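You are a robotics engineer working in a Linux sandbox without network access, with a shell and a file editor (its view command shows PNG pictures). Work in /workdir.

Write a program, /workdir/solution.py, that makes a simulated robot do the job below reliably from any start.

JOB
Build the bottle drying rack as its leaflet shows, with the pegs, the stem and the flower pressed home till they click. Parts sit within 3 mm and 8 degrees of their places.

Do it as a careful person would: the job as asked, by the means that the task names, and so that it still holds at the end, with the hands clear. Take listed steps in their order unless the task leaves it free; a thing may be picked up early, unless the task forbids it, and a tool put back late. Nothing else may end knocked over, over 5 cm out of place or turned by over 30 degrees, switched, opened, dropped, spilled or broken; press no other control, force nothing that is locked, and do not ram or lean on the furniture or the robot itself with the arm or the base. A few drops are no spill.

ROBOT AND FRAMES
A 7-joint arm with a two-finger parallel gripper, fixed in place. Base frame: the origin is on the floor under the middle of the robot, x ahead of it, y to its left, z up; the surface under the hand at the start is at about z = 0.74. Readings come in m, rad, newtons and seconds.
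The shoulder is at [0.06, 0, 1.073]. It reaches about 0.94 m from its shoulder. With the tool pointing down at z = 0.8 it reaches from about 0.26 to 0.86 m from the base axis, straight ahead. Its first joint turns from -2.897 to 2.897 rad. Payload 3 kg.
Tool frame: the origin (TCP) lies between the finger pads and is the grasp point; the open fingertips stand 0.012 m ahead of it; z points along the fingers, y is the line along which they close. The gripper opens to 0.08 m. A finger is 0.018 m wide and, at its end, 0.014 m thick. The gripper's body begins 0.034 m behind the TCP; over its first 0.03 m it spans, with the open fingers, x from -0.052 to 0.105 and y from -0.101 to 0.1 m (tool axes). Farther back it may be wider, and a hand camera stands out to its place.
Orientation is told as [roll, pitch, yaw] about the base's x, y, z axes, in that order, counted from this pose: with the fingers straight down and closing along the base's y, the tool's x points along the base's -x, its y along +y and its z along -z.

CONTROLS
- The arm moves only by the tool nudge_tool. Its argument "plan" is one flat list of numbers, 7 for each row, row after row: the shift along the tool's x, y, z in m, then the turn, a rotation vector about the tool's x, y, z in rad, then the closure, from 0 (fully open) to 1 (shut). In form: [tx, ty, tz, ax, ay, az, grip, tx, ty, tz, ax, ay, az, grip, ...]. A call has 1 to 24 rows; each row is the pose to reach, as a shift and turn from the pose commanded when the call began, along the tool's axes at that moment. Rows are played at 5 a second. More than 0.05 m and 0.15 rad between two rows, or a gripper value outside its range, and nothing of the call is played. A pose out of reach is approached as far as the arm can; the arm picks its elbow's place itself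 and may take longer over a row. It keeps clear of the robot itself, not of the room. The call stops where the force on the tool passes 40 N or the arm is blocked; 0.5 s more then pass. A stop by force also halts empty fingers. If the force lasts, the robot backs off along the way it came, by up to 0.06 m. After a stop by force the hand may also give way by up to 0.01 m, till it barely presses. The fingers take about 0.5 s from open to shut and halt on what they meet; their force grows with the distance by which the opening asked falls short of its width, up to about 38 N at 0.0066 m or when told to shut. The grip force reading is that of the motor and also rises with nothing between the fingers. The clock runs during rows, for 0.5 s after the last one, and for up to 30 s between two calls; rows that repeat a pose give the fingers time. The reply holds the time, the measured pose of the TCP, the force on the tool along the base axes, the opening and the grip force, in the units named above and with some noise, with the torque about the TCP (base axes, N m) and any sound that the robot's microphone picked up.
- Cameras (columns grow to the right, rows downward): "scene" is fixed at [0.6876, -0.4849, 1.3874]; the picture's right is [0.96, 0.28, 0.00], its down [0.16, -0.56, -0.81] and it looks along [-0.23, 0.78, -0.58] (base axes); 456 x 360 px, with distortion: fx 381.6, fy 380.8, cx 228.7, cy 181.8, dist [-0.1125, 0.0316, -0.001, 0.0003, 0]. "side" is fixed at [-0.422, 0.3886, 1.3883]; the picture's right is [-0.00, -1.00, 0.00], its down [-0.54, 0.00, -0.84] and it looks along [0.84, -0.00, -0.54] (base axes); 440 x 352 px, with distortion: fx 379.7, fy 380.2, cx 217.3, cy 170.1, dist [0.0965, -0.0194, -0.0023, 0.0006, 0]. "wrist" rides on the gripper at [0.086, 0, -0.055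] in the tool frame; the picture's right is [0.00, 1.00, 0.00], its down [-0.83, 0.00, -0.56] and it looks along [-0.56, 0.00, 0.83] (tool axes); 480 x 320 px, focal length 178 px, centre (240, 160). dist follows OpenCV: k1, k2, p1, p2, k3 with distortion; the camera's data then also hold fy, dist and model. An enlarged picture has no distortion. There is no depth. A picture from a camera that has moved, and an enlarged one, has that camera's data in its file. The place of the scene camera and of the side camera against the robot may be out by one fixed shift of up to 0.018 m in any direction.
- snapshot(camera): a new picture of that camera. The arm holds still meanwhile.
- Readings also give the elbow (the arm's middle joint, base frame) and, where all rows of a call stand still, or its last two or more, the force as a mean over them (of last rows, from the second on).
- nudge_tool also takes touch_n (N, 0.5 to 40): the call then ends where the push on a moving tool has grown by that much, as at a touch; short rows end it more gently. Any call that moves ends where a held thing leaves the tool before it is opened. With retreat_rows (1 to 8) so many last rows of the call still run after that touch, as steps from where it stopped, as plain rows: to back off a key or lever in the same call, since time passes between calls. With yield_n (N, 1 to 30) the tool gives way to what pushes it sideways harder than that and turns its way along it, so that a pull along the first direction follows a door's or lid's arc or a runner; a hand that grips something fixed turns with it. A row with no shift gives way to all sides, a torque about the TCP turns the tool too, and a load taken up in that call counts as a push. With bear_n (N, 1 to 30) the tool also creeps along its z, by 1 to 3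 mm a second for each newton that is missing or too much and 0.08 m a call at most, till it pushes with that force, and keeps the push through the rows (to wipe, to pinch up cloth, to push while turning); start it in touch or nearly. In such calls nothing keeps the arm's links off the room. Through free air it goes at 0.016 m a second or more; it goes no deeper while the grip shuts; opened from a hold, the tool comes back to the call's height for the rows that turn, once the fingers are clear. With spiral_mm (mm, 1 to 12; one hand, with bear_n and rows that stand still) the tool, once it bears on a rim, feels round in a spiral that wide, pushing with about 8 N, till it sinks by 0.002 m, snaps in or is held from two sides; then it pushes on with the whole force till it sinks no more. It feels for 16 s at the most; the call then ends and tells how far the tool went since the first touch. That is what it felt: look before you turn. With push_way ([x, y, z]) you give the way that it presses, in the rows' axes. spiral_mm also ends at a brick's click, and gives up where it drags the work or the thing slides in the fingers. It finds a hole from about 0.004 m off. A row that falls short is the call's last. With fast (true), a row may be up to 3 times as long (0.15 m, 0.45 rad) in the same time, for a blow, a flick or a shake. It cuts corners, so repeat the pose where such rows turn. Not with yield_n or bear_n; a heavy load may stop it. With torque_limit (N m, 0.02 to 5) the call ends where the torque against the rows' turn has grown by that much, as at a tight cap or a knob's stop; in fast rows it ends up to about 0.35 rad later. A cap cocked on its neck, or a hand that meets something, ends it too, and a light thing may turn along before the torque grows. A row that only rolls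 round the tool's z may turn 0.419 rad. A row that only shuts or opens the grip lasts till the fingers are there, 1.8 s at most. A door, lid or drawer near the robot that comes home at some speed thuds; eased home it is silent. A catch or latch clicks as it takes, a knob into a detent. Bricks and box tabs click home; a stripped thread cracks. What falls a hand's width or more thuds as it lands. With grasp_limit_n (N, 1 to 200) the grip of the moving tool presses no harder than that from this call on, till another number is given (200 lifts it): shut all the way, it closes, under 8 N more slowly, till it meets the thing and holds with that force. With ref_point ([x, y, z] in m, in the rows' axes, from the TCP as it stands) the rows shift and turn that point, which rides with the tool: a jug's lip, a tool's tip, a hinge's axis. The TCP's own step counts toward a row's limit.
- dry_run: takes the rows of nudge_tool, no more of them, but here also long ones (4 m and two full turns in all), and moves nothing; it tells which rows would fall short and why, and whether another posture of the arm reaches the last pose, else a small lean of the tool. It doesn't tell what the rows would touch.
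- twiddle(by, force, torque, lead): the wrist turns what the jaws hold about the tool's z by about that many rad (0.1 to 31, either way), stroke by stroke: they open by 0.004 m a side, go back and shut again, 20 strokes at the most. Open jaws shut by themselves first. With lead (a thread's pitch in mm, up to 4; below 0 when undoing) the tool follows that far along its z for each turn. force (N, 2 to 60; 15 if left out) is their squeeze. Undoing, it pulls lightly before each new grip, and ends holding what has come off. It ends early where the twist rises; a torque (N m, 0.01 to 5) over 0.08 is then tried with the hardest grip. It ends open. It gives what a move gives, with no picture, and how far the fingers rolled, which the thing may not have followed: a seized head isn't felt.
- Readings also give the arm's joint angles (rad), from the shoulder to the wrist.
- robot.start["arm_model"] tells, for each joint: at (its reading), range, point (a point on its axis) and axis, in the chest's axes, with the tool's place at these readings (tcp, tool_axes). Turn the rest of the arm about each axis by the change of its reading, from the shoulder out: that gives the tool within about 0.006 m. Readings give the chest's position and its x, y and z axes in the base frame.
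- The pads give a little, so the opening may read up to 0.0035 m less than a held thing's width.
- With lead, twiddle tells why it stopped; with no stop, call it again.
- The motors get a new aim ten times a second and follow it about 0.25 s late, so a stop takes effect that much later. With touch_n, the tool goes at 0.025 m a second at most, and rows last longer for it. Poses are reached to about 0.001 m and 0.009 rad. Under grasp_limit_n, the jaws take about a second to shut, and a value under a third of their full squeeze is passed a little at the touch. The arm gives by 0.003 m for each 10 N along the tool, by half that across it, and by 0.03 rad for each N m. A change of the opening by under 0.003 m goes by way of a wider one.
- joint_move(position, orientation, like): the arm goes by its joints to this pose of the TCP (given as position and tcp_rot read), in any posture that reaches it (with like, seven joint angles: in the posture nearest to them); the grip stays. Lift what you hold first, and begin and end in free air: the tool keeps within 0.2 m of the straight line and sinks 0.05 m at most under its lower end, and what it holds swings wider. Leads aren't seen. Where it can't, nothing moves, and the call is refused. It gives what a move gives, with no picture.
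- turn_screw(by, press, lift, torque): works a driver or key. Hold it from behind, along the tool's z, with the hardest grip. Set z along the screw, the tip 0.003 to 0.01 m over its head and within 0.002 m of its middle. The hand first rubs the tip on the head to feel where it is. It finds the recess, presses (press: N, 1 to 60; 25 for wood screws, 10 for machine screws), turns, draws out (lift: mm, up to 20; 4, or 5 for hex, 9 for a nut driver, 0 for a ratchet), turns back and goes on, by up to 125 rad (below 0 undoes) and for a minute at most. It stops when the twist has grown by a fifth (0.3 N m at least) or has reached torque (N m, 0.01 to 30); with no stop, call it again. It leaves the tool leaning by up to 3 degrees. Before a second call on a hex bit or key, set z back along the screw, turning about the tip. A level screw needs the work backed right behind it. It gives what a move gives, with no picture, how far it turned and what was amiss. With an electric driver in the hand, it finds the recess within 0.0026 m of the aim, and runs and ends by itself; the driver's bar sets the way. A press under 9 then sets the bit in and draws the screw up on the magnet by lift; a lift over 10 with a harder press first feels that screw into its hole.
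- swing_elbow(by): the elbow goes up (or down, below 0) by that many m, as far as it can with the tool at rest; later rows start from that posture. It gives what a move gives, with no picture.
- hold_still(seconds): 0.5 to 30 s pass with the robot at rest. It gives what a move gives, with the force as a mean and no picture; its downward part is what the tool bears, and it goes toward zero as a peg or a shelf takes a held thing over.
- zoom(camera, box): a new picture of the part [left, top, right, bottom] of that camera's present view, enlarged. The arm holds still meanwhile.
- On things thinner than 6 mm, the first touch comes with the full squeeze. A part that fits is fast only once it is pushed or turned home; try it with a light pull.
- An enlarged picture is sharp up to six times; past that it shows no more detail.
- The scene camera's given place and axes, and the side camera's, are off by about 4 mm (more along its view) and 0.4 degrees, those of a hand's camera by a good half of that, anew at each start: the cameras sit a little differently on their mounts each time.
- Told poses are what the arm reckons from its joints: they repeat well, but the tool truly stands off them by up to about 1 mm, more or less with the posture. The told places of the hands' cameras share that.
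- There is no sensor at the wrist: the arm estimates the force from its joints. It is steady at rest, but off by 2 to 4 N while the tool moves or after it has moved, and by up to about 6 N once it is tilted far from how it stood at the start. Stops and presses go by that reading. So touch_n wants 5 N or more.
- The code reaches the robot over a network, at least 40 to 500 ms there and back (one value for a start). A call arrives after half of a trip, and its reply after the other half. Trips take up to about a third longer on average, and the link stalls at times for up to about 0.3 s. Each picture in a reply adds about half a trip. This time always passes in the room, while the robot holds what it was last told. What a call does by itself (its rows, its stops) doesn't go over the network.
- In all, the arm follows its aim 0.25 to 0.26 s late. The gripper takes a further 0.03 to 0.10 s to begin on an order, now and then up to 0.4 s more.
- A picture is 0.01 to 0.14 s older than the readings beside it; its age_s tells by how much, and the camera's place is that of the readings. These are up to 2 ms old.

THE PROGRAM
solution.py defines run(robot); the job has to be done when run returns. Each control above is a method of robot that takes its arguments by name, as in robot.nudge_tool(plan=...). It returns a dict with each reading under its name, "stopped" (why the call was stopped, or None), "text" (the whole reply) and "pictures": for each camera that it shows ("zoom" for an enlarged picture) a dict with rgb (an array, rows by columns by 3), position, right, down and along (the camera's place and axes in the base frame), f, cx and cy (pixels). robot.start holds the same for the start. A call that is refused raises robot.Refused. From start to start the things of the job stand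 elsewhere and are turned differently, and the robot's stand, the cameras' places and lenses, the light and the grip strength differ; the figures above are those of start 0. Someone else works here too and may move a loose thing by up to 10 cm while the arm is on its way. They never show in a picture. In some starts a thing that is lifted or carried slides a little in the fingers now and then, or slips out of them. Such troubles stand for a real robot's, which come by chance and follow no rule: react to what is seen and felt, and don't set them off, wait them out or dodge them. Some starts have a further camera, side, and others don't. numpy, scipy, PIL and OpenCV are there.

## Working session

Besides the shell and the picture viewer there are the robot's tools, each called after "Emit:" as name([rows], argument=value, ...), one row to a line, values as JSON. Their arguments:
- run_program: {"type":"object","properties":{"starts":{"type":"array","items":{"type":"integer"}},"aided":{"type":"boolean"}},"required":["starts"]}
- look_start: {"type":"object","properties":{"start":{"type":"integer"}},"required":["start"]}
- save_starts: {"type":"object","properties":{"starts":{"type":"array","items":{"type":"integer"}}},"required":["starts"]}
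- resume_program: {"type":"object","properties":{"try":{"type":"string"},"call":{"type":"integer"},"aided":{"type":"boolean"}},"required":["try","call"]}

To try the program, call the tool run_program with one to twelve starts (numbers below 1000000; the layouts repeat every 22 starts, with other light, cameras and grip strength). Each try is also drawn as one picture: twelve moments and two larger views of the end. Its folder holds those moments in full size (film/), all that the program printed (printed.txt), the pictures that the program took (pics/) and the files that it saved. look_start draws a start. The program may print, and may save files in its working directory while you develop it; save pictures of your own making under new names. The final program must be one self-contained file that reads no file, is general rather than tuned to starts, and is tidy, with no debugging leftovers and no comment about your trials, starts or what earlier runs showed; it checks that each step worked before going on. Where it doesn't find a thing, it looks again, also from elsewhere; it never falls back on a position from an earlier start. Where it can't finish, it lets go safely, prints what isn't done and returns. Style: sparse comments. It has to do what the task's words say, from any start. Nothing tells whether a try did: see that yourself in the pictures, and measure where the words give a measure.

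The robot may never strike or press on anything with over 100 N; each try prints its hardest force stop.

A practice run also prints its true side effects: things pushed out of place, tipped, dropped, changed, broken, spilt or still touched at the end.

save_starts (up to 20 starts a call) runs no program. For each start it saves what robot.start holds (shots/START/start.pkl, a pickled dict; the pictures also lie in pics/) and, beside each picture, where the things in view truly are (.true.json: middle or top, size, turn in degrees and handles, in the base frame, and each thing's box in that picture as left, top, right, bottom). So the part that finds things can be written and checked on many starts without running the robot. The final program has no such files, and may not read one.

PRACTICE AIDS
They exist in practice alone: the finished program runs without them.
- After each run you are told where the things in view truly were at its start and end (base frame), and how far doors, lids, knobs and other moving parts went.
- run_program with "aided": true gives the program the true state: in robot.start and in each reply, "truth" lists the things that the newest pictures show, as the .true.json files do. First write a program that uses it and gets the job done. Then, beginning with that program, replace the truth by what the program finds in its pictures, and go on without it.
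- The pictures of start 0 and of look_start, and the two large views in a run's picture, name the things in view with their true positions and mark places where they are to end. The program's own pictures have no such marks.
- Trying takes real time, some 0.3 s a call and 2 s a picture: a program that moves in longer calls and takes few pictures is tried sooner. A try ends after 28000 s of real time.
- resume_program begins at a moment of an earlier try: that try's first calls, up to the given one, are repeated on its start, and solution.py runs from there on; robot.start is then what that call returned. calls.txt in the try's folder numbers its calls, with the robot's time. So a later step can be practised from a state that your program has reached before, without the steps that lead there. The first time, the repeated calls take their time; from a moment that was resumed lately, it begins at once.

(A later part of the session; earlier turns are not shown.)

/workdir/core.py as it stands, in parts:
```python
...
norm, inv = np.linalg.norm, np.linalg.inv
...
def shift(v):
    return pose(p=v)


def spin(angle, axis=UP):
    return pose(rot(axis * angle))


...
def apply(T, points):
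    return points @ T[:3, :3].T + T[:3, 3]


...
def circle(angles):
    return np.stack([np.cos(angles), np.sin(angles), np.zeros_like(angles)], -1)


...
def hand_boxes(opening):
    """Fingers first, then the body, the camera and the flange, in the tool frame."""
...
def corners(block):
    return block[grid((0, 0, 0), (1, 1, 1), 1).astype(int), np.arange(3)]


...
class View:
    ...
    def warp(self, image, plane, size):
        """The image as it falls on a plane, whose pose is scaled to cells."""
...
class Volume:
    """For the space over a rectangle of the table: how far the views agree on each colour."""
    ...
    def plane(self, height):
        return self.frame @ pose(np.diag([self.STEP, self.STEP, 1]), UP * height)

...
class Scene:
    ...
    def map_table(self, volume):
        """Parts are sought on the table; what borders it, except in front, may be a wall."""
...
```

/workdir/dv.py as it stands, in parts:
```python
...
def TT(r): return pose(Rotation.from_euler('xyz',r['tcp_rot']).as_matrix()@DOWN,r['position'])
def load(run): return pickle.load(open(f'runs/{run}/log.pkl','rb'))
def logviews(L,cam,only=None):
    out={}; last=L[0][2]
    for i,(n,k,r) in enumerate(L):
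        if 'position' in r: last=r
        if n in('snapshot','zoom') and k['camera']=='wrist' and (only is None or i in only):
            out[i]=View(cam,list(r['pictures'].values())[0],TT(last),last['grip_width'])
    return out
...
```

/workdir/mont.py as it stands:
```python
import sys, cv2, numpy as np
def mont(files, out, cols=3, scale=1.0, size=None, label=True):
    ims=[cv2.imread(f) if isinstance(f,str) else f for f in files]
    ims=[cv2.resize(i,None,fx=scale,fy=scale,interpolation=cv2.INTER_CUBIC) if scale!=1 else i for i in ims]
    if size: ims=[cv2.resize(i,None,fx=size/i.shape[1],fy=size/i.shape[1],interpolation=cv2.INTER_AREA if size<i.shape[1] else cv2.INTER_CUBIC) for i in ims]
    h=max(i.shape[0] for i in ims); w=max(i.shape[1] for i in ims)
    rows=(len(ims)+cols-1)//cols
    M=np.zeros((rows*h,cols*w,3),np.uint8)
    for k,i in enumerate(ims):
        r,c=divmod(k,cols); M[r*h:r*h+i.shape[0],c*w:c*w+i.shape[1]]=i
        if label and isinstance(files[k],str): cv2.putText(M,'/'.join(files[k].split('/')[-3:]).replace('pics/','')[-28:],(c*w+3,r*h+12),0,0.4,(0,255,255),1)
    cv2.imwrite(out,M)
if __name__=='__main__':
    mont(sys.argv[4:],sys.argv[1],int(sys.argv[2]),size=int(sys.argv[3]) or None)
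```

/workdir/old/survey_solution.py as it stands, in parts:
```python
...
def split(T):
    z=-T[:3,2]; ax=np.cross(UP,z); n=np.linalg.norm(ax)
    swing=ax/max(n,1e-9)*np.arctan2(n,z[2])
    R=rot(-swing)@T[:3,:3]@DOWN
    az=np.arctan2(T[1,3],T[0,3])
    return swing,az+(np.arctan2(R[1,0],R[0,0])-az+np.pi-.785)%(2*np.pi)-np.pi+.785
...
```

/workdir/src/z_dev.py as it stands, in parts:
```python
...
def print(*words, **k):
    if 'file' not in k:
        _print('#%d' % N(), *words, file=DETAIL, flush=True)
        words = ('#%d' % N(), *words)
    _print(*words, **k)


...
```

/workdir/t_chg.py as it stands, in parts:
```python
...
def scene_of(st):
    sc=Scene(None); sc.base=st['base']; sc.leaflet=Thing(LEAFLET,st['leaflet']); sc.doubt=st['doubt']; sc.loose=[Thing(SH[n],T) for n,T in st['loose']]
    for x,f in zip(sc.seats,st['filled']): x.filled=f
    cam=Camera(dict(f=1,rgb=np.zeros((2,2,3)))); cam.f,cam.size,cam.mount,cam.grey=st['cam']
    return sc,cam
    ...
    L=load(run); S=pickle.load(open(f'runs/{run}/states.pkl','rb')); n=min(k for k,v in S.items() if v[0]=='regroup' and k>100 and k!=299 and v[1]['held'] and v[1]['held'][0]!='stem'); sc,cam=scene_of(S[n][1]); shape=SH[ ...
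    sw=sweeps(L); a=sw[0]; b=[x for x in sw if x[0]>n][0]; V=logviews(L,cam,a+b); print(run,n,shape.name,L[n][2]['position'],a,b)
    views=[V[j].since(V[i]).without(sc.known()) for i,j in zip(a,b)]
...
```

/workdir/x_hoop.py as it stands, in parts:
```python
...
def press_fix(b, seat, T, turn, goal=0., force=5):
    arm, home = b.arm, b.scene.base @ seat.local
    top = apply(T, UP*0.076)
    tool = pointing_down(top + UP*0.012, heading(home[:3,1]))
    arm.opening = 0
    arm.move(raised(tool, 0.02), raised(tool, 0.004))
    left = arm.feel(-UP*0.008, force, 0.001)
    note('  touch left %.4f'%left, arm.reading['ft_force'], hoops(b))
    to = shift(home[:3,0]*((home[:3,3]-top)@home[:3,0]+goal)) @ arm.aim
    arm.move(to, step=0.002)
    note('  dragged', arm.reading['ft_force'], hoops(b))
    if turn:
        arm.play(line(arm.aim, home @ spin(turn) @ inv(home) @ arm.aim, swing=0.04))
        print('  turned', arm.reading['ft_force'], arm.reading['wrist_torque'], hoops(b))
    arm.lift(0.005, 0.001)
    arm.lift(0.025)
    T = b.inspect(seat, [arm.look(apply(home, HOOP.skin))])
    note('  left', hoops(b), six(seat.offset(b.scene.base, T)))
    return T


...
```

```bash
cd /workdir; tail -5 runs/027_start43/detail.txt | cut -c1-200; tail -3 runs/027_start43/calls.txt; cat runs/027_start43/printed.txt; ls runs/027_start43; grep -v " fit[0-9]" runs/027_start42/detail.txt | sed 's/the commanded pose.*| heard/|/' | cut -c1-215
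```

```text
#43      fit011 hoop q 0.75 reach 0.003 d(tool) [-0.4 -0.1  0.6] mm rot [ 0.  -0.7  0. ] deg z 0.7423
#47 STATE install hoop
#51 DROPPED hoop [0.2558 0.3524 0.886 ] width 0.0
#51 hoop: test drop
#51 STATE regroup hoop
78 151.0 s zoom
79 154.4 s nudge_tool
80 154.4 s zoom
#51 DROPPED hoop [0.2558 0.3524 0.886 ] width 0.0
#51 hoop: test drop
calls.txt
detail.txt
film
film.png
fits
pics
printed.txt
solution.py
states.pkl
#-1 PLAN [12, 13, 14, 15, 16] {12: 0.769158869870142, 13: 0.47655056776940585, 14: 0.5323441990103284, 15: 0.6823686811015126, 16: 0.9216090665801995}
#46    examined flower [ 0.3454 -0.1876  0.7604] 0.77 (array([ 0.3384, -0.1875,  0.7389]), 1)
#46 STATE pick stem
#46 stem at [ 0.5788 -0.4335  0.746 ] lean 0 wrist -0.76 tilt 0.00 stretch 0.592 room [0.0951 0.0954] grasp [0.    0.    0.174] 0.00 later 0.00 0.3s
#55 STATE install stem
#59 DROPPED stem [ 0.5668 -0.1641  0.9871] width 0.0
#59 stem: test drop
#59 STATE regroup stem
#89    examined stem [ 0.5693 -0.1894  0.784 ] 0.5 (array([ 0.5539, -0.1652,  0.7997]), 118)
#97    examined stem [ 0.5598 -0.1135  0.78  ] 0.43 (array([ 0.6959, -0.125 ,  0.7411]), 68)
#105    examined stem [ 0.5503 -0.0376  0.78  ] 0.74 (array([ 0.5716, -0.2075,  0.7795]), 90)
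#115    examined flower [0.6496 0.4415 0.856 ] 0.19 (array([0.6301, 0.4761, 0.7871]), 79)
#123    examined flower [ 0.3454 -0.1876  0.7604] 0.76 (array([ 0.338 , -0.1871,  0.7399]), 1)
#123 STATE pick stem
#123 stem at [ 0.5716 -0.2075  0.7795] lean 90 wrist 0.97 tilt 0.78 stretch 0.419 room [0.0104 0.028 ] grasp [0.    0.    0.174] 0.67 later 0.25 6.4s
#133 STATE install stem
#140      t=318.5 nudge_tool stopped in row 10: touch; | snap [0.559, -0.0629, 0.9368] [-1.5, 0.1, -1.5] 0.011
#140    entered 0.0023 of 0.012 True [-1.5, 0.1, -1.5]
#141      t=320.1 nudge_tool stopped in row 5: touch; | None [0.5591, -0.063, 0.9368] [-1.8, -1.0, -0.9] 0.011
#141    after 0.0023 [-1.8, -1.0, -0.9]
#143 STATE pick wide ring
#143 wide ring at [0.4873 0.1513 0.7436] lean 1 wrist -0.63 tilt 0.30 stretch 0.437 room [0.0452 0.0232] grasp [0.    0.    0.029] 0.08 later 0.00 0.5s
#153 STATE install wide ring
#157      t=346.4 nudge_tool  | heard thud [0.5529, -0.0365, 1.1197] [-1.4, 0.6, -0.1] 0.0312
#158 DROPPED wide ring [0.5253 0.044  1.1196] width 0.0
#158 wide ring: test drop
#158 STATE regroup wide ring
#187    examined wide ring [0.5155 0.0709 0.7616] 0.81 (array([0.5155, 0.0708, 0.7429]), 0)
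#195    examined flower [ 0.3454 -0.1876  0.7604] 0.76 (array([ 0.3383, -0.1874,  0.7396]), 1)
#195 STATE pick wide ring
#195 wide ring at [0.5155 0.0708 0.7429] lean 0 wrist -0.64 tilt 0.30 stretch 0.444 room [0.0459 0.0292] grasp [0.    0.    0.029] 0.08 later 0.00 0.1s
#204 STATE install wide ring
#210      t=469.8 nudge_tool stopped in row 6: touch; | None [0.5615, -0.0638, 0.9777] [2.9, 0.5, 1.5] 0.0232
#210    entered 0.1042 of 0.104 False [2.9, 0.5, 1.5]
#215      t=475.1 nudge_tool stopped in row 4: touch; | None [0.5595, -0.0632, 0.9792] [0.9, -0.5, 2.0] 0.0232
#215    entered 0.1056 of 0.104 False [0.9, -0.5, 2.0]
#220      t=480.5 nudge_tool stopped in row 5: touch; | None [0.559, -0.0635, 0.9792] [0.0, -1.2, 0.1] 0.0232
#220    entered 0.1057 of 0.104 False [0.0, -1.2, 0.1]
#225      t=486.1 nudge_tool stopped in row 6: touch; | None [0.5623, -0.0634, 0.977] [2.1, 0.2, 0.5] 0.0232
#225    entered 0.1036 of 0.104 False [2.1, 0.2, 0.5]
#230      t=491.6 nudge_tool stopped in row 4: touch; | None [0.5585, -0.0636, 0.9793] [-0.7, 0.5, -0.3] 0.0232
#230    entered 0.1058 of 0.104 False [-0.7, 0.5, -0.3]
#235    entered 0.0894 of 0.104 False [4.3, 1.5, 0.9]
#239    inspected wide ring 0.83 [ 0.2  3.   0.1 -0.2  0.   0. ]
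#239 STATE pick sleeve
#239 sleeve at [0.7426 0.188  0.7412] lean 1 wrist -2.07 tilt 0.02 stretch 0.631 room [0.0731 0.0513] grasp [0.    0.    0.034] 0.00 later 0.00 0.2s
#248 STATE install sleeve
#251      t=524.8 nudge_tool  | heard thud [0.6182, 0.0157, 1.0224] [1.3, 0.7, -1.2] 0.0285
#252 DROPPED sleeve [0.6473 0.0559 1.0228] width 0.0
#252 sleeve: test drop
#252 STATE regroup sleeve
#281    examined sleeve [0.657  0.0689 0.7606] 0.75 (array([0.6567, 0.0695, 0.7791]), 179)
#289    examined flower [0.5699 0.4396 0.848 ] 0.21 (array([0.5441, 0.4828, 0.7972]), 167)
#297    examined flower [ 0.3454 -0.1876  0.7604] 0.77 (array([ 0.3385, -0.1873,  0.7392]), 1)
#297 STATE pick sleeve
#297 sleeve at [0.6563 0.0694 0.7391] lean 1 wrist -0.73 tilt 0.14 stretch 0.496 room [0.0239 0.0281] grasp [0.    0.    0.034] 0.03 later 0.00 0.3s
#306 STATE install sleeve
#312    entered 0.0632 of 0.078 False [0.1, 0.4, 0.8]
#316    inspected sleeve 0.72 [-0.2  0.2  0.4  0.8 -0.1  0. ]
#316 STATE pick narrow ring
#316 narrow ring at [0.5074 0.3623 0.741 ] lean 0 wrist 0.83 tilt 0.16 stretch 0.499 room [0.0935 0.0378] grasp [0.    0.    0.029] 0.03 later 0.00 0.3s
#320      t=690.2 nudge_tool stopped in row 3: the force on the tool passed its limit at 40 N (the readings are from af | heard None [0.5112, 0.3581, 0.8126] [0.6, 1.0, -0.8] 0.0348
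#320 narrow ring: stopped in row 3: the force on the tool passed its limit at 40 N (the readings are from after the stop); the commanded pose is now the measured one
#320 STATE regroup narrow ring
#349    examined flower [ 0.3454 -0.1876  0.7604] 0.77 (array([ 0.3382, -0.1874,  0.7395]), 1)
#349 STATE pick narrow ring
#349 narrow ring at [0.5077 0.3621 0.7409] lean 0 wrist 0.83 tilt 0.14 stretch 0.498 room [0.0938 0.0381] grasp [0.    0.    0.029] 0.03 later 0.00 0.4s
#356      t=771.4 nudge_tool stopped in row 4: touch; | None [0.512, 0.3601, 0.8049] [1.5, -1.0, -0.9] 0.0348
#356 narrow ring: the hand met something at the narrow ring
#356 STATE regroup narrow ring
#386    examined flower [0.6098 0.4358 0.848 ] 0.14 (array([0.6293, 0.4684, 0.7845]), 104)
#394    examined flower [0.5585 0.4339 0.848 ] 0.21 (array([0.5362, 0.4693, 0.7828]), 101)
#402    examined flower [0.9885 0.1296 0.744 ] 0.05 (array([1.0077, 0.1005, 0.7676]), 108)
#410    examined flower [ 0.3454 -0.1876  0.7604] 0.77 (array([ 0.3384, -0.1874,  0.7393]), 1)
#410 STATE pick narrow ring
#410 narrow ring at [0.5073 0.3621 0.7409] lean 0 wrist -0.73 tilt 0.00 stretch 0.497 room [0.1286 0.0298] grasp [0.    0.    0.029] 0.00 later 0.00 0.2s
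#414      t=935.0 nudge_tool stopped in row 3: the force on the tool passed its limit at 40 N (the readings are from af | heard None [0.5078, 0.3632, 0.8155] [-0.5, 1.5, -0.4] 0.0348
#414 narrow ring: stopped in row 3: the force on the tool passed its limit at 40 N (the readings are from after the stop); the commanded pose is now the measured one
#414 STATE regroup narrow ring
#444    examined flower [0.6145 0.4405 0.852 ] 0.15 (array([0.5747, 0.4652, 0.8669]), 112)
#452    examined flower [0.5614 0.4329 0.848 ] 0.19 (array([0.5389, 0.4752, 0.7864]), 110)
#460    examined flower [ 0.3454 -0.1876  0.7604] 0.77 (array([ 0.3384, -0.1876,  0.7391]), 1)
#460 STATE pick narrow ring
#460 narrow ring at [0.5074 0.3624 0.7409] lean 0 wrist -0.74 tilt 0.01 stretch 0.496 room [0.1288 0.0292] grasp [0.    0.    0.029] 0.00 later 0.00 0.3s
#467      t=1073.3 nudge_tool stopped in row 3: touch; | None [0.5101, 0.3677, 0.8115] [1.8, -0.9, 1.7] 0.0348
#467 narrow ring: the hand met something at the narrow ring
#467 STATE regroup narrow ring
#497    examined flower [0.6022 0.4415 0.844 ] 0.16 (array([0.595 , 0.4792, 0.8421]), 178)
#505    examined flower [0.5623 0.4358 0.848 ] 0.19 (array([0.5397, 0.4778, 0.7839]), 104)
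#513    examined flower [0.9828 0.1315 0.744 ] 0.09 (array([0.999 , 0.1187, 0.7708]), 127)
#521    examined flower [ 0.3454 -0.1876  0.7604] 0.77 (array([ 0.3382, -0.1876,  0.7392]), 1)
#521 STATE pick narrow ring
#521 narrow ring at [0.5074 0.3624 0.7407] lean 1 wrist -2.31 tilt 0.16 stretch 0.499 room [0.0928 0.0374] grasp [0.    0.    0.029] 0.03 later 0.00 0.3s
#531 STATE install narrow ring
#534      t=1252.6 nudge_tool  | heard thud [0.5522, 0.0179, 1.0182] [-0.4, 2.1, 0.1] 0.032
#535 DROPPED narrow ring [0.5457 0.0673 1.0183] width 0.0
#535 narrow ring: test drop
#535 GIVEN UP the narrow ring could not be fitted
#538 STATE pick flower
#538 flower at [ 0.3382 -0.1876  0.7392] lean 1 wrist -0.26 tilt 0.02 stretch 0.274 room [0.0591 0.0426] grasp [0.    0.    0.016] 0.00 later 0.01 0.2s
#547 STATE install flower
#551 DROPPED flower [ 0.535  -0.0793  1.0057] width 0.0
#551 flower: test drop
#551 STATE regroup flower
#580    examined flower [ 0.5266 -0.0614  0.78  ] 0.69 (array([ 0.532 , -0.0654,  0.769 ]), 68)
#580 STATE pick flower
#580 flower: no flower is within reach
#580 STATE regroup flower
#609    examined flower [ 0.5266 -0.0614  0.78  ] 0.69 (array([ 0.532 , -0.0656,  0.7694]), 68)
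#609 STATE pick flower
#609 flower: no flower is within reach
#609 STATE regroup flower
#638    examined flower [ 0.5266 -0.0614  0.78  ] 0.69 (array([ 0.5321, -0.0654,  0.7689]), 67)
#638 STATE pick flower
#638 flower: no flower is within reach
#638 STATE regroup flower
#648 ENOUGH time
#648 calls 649 real 2226 s sim 1501.4 {'nudge_tool': 1468, 'snapshot': 112, 'zoom': 93, 'joint_move': 10}
```

```bash
cd /workdir && free -m; dmesg 2>/dev/null | tail -5; cat /sys/fs/cgroup/memory.max /sys/fs/cgroup/memory.events /sys/fs/cgroup/memory.peak 2>/dev/null; df -h . | tail -1; ls -la --time-style=full-iso runs/027_start43 runs/027_start43/pics | cut -c24-120 | sed -n '1,14p;60,200p' | tail -32; ps aux --sort=-rss | head -5 | cut -c1-150
```

```text
               total        used        free      shared  buff/cache   available
Mem:            3987         372        3263          13         586        3614
Swap:              0           0           0
/dev/vda        252G  5.1G   77G   7% /
nt    4096 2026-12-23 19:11:18.835114129 +0000 pics
nt      70 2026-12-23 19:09:53.352486002 +0000 printed.txt
nt   87153 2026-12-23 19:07:24.938201781 +0000 solution.py
nt  185806 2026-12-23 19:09:53.358558224 +0000 states.pkl

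t 204303 1970-01-01 00:00:00.000000000 +0000 050_wrist.png
t    196 1970-01-01 00:00:00.000000000 +0000 052_zoom.json
t 181733 1970-01-01 00:00:00.000000000 +0000 052_zoom.png
t    195 1970-01-01 00:00:00.000000000 +0000 068_wrist.json
t 206842 1970-01-01 00:00:00.000000000 +0000 068_wrist.png
t    198 1970-01-01 00:00:00.000000000 +0000 070_wrist.json
t 215629 1970-01-01 00:00:00.000000000 +0000 070_wrist.png
t    198 1970-01-01 00:00:00.000000000 +0000 072_wrist.json
t 207607 1970-01-01 00:00:00.000000000 +0000 072_wrist.png
t    199 1970-01-01 00:00:00.000000000 +0000 075_wrist.json
t 226155 1970-01-01 00:00:00.000000000 +0000 075_wrist.png
t    198 1970-01-01 00:00:00.000000000 +0000 077_wrist.json
t 218771 1970-01-01 00:00:00.000000000 +0000 077_wrist.png
t    197 1970-01-01 00:00:00.000000000 +0000 079_wrist.json
t 210604 1970-01-01 00:00:00.000000000 +0000 079_wrist.png
t    193 1970-01-01 00:00:00.000000000 +0000 082_wrist.json
t 201056 1970-01-01 00:00:00.000000000 +0000 082_wrist.png
t    195 1970-01-01 00:00:00.000000000 +0000 084_wrist.json
t 205328 1970-01-01 00:00:00.000000000 +0000 084_wrist.png
t    197 1970-01-01 00:00:00.000000000 +0000 086_wrist.json
t 199350 1970-01-01 00:00:00.000000000 +0000 086_wrist.png
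t    195 1970-01-01 00:00:00.000000000 +0000 091_zoom.json
t 204234 1970-01-01 00:00:00.000000000 +0000 091_zoom.png
t    195 1970-01-01 00:00:00.000000000 +0000 094_zoom.json
t 189957 1970-01-01 00:00:00.000000000 +0000 094_zoom.png
t    201 1970-01-01 00:00:00.000000000 +0000 096_zoom.json
t 201704 1970-01-01 00:00:00.000000000 +0000 096_zoom.png
USER       PID %CPU %MEM    VSZ   RSS TTY      STAT START   TIME COMMAND
root         1  0.2  0.3  66128 13672 ?        S<Ll 09:44   1:28 /process_api --firecracker-init --addr 0.0.0.0:2024 --max-ws-buffer-size 32768 --bloc
agent     7296  0.0  0.1   7112  4208 ?        R    19:46   0:00 ps aux --sort=-rss
agent      442  0.0  0.0   6144  3624 ?        Ss   09:44   0:00 bash /dev/fd/3
```

```bash
cd /workdir && cat > t_map.py <<'E'
from t_chg import *
def first(run):
    L=load(run); S=pickle.load(open(f'runs/{run}/states.pkl','rb')); st=S[min(S)][1]; sc,cam=scene_of(st); sc.azimuth=st['azimuth']; sc.free=st['free']
    z=next(i for i,x in enumerate(L) if x[0]=='zoom'); a=[i for i in range(z) if L[i][0]=='snapshot'][-9:]; V=logviews(L,cam,a)
    return L,S,sc,[V[i] for i in a]
def ortho(vol,z=.74):
    ims=np.array([v.warp(np.dstack([v.rgb,v.clear]),vol.plane(z),vol.cells) for v in vol.views]); a=np.where(ims[...,3:]>.99,ims[...,:3],np.nan)
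    import warnings; warnings.simplefilter('ignore')
    return np.uint8(np.nan_to_num(np.nanmedian(a,0)))[...,::-1].copy()
def dots(im,vol,P,c,r=1):
    for u in apply(inv(vol.plane(0)),P)[:,:2]: cv2.circle(im,tuple(np.round(u).astype(int).tolist()),r,c,-1)
if __name__=='__main__':
  out=[]
  for a in sys.argv[1:]:
    run,*calls=a.split(':'); L,S,sc,views=first(run); vol=Volume(views,spin(sc.azimuth)@shift(X*.56),(.85,1.5)); sc.map_table(vol); im=ortho(vol)
    dots(im,vol,sc.doubt,(0,0,255)); dots(im,vol,sc.free[None],(0,255,0),4)
    for c in calls:
        T=TT(L[int(c)][2])
        for b in hand_boxes(.03)[6:]:
            cv2.polylines(im,[cv2.convexHull(np.int32(apply(inv(vol.plane(0))@T,corners(b))[:,:2]))],True,(255,0,0))
    out.append(np.rot90(im[::-1]))
  out+=[0*out[0]]*(len(out)%2); cv2.imwrite('v/a.png',cv2.resize(np.vstack([np.hstack(out[i:i+2]) for i in range(0,len(out),2)]),None,fx=1.5,fy=1.5))
E
python3 t_map.py 027_start42:414 027_start54:104; grep "^#10[0-4]\|^#9[5-9]" runs/027_start54/detail.txt | cut -c1-220;  python3 mont.py v/b.png 2 700 runs/027_start42/pics/*wrist.png 2>/dev/null >/dev/null; python3 - <<'E'
from t_chg import *
ims=[]
for run,c in (('027_start42',413),('027_start54',103)):
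    L=load(run); i=max(i for i in range(c+1) if L[i][0]=='snapshot'); ims.append(L[i][2]['pictures']['wrist']['rgb'][...,::-1])
cv2.imwrite('v/b.png',cv2.resize(np.hstack(ims),None,fx=1.5,fy=1.5))
E
python3 -c "
import cv2,numpy as np
a,b=cv2.imread('/workdir/v/a.png'),cv2.imread('/workdir/v/b.png'); b=cv2.resize(b,(a.shape[1],b.shape[0]*a.shape[1]//b.shape[1])); cv2.imwrite('/workdir/v/a.png',np.vstack([a,b]))"
```

```text
#95      t=221.6 nudge_tool stopped in row 3: touch; the commanded pose now lies on the row's line, as far along as th | heard None [0.4239, -0.0072, 0.9492] [-1.3, 0.1, 0.7] 0.0105
#95    entered 0.0136 of 0.012 False [-1.3, 0.1, 0.7]
#96      t=225.1 nudge_tool stopped in row 2: it sank and bears again, or is held from two sides; the commanded pose i | heard snap [0.424, -0.0066, 0.9375] [-1.2, 1.3, 1.0] 0.0105
#96    spiral 0.0021 True
#97      t=226.9 nudge_tool stopped in row 4: touch; the commanded pose now lies on the row's line, as far along as th | heard None [0.4241, -0.0067, 0.9375] [-0.5, 3.1, -0.1] 0.0105
#97    after 0.002 [-0.5, 3.1, -0.1]
#99 STATE pick wide ring
#99 wide ring at [0.4127 0.5019 0.7393] lean 1 wrist -0.90 tilt 0.01 stretch 0.532 room [0.0586 0.0161] grasp [0.    0.    0.029] 0.00 later 0.00 0.3s
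#103      fit081 wide ring q 0.84 reach 0.003 d(tool) [-1.1 -1.   0.7] mm rot [ 0.6  0.5 -0.4] deg z 0.7386
#104      t=245.3 nudge_tool stopped in row 3: the force on the tool passed its limit at 40 N (the readings are from af | heard None [0.4136, 0.5011, 0.8105] [-0.3, 1.7, 1.0] 0.0365
#104 wide ring: stopped in row 3: the force on the tool passed its limit at 40 N (the readings are from after the stop); the commanded pose is now the measured one
#104 STATE regroup wide ring
```

View /workdir/v/a.png

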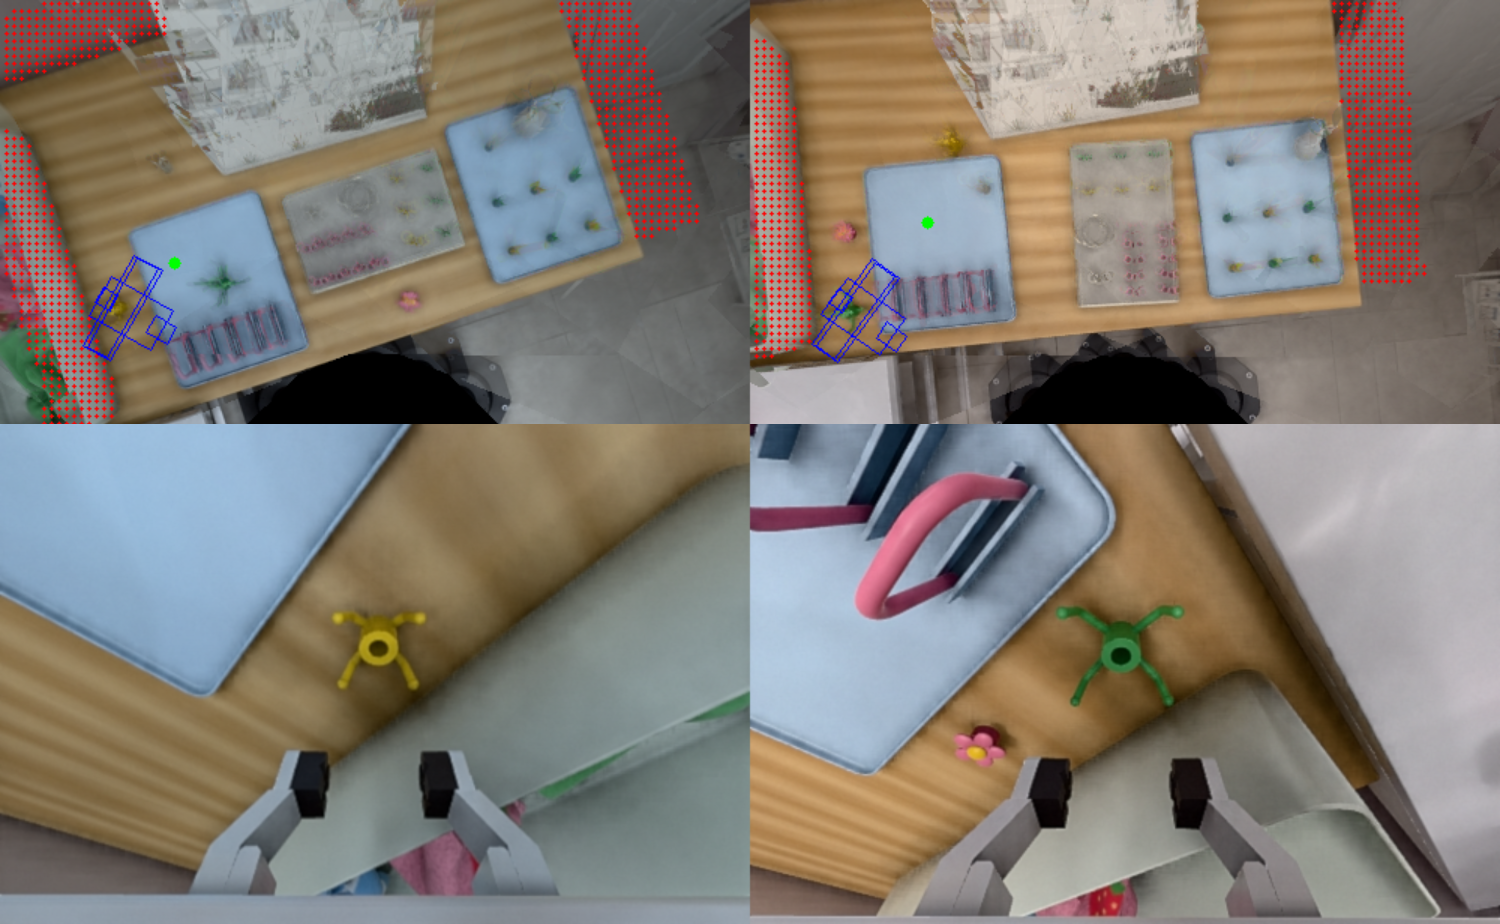

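```bash
cd /workdir && ls shots/10/pics shots/20/pics; python3 mont.py v/a.png 2 800 shots/10/pics/*scene.png shots/20/pics/*scene.png $(ls shots/10/pics/*side.png shots/20/pics/*side.png 2>/dev/null); python3 - <<'E'
from t_chg import *
for run,c in (('027_start42',320),('027_start42',356),('027_start42',414),('027_start42',467),('027_start54',104)):
    L=load(run); r=L[c][2]; p=L[c-2][2] if 'position' in L[c-2][2] else L[c-1][2]; print(r['position'],r['tcp_rot'],r['wrist_torque'],r['text'][-420:].replace('\n',' | ')[:200])
E
```

```text
shots/10/pics:
000_scene.json
000_scene.png
000_scene.true.json
000_side.json
000_side.png
000_side.true.json
000_wrist.json
000_wrist.png
000_wrist.true.json

shots/20/pics:
000_scene.json
000_scene.png
000_scene.true.json
000_side.json
000_side.png
000_side.true.json
000_wrist.json
000_wrist.png
000_wrist.true.json
[0.5112, 0.3581, 0.8126] [-0.005, -0.15, 2.297] [-0.02, 0.06, -0.12] 103, 0.284, 0.559, -1.887] | elbow: [0.2391, 0.137, 1.3101] | joints allow a turn about the tool's z of: [4.363, -2.618] | chest position: [0.0001, 0.0003, 1.0729] | chest axes: [[1.0, 0.0, -0.0002], 
[0.512, 0.3601, 0.8049] [-0.07, -0.145, 2.307] [0.3, 0.12, 0.02] .121, 0.518, 0.492, -2.059] | elbow: [0.2218, 0.1619, 1.306] | joints allow a turn about the tool's z of: [4.538, -2.618] | chest position: [-0.0002, 0.0, 1.0729] | chest axes: [[1.0, 0.0, 0.0001], [0
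[0.5078, 0.3632, 0.8155] [0.005, -0.002, 0.729] [0.06, -0.1, -0.14] 0.503, 0.178, 2.114, -0.157, 0.534, 0.058] | elbow: [0.25, 0.119, 1.311] | joints allow a turn about the tool's z of: [2.793, -4.189] | chest position: [-0.0001, 0.0002, 1.0729] | chest axes: [[1.0, 0
[0.5101, 0.3677, 0.8115] [0.059, -0.028, 0.737] [0.13, 0.13, -0.05] 11, -0.171, 0.503, 0.038] | elbow: [0.264, 0.1059, 1.3049] | joints allow a turn about the tool's z of: [2.793, -4.189] | chest position: [0.0001, 0.0002, 1.0729] | chest axes: [[1.0, 0.0, -0.0002], [
[0.4136, 0.5011, 0.8105] [0.004, -0.004, 0.854] [-0.09, 0.06, -0.06] .588, 0.117, 1.969, -0.112, 0.588, 0.176] | elbow: [0.2161, 0.1882, 1.2901] | joints allow a turn about the tool's z of: [2.618, -4.363] | chest position: [-0.0002, 0.0, 1.0729] | chest axes: [[1.0, 0
```

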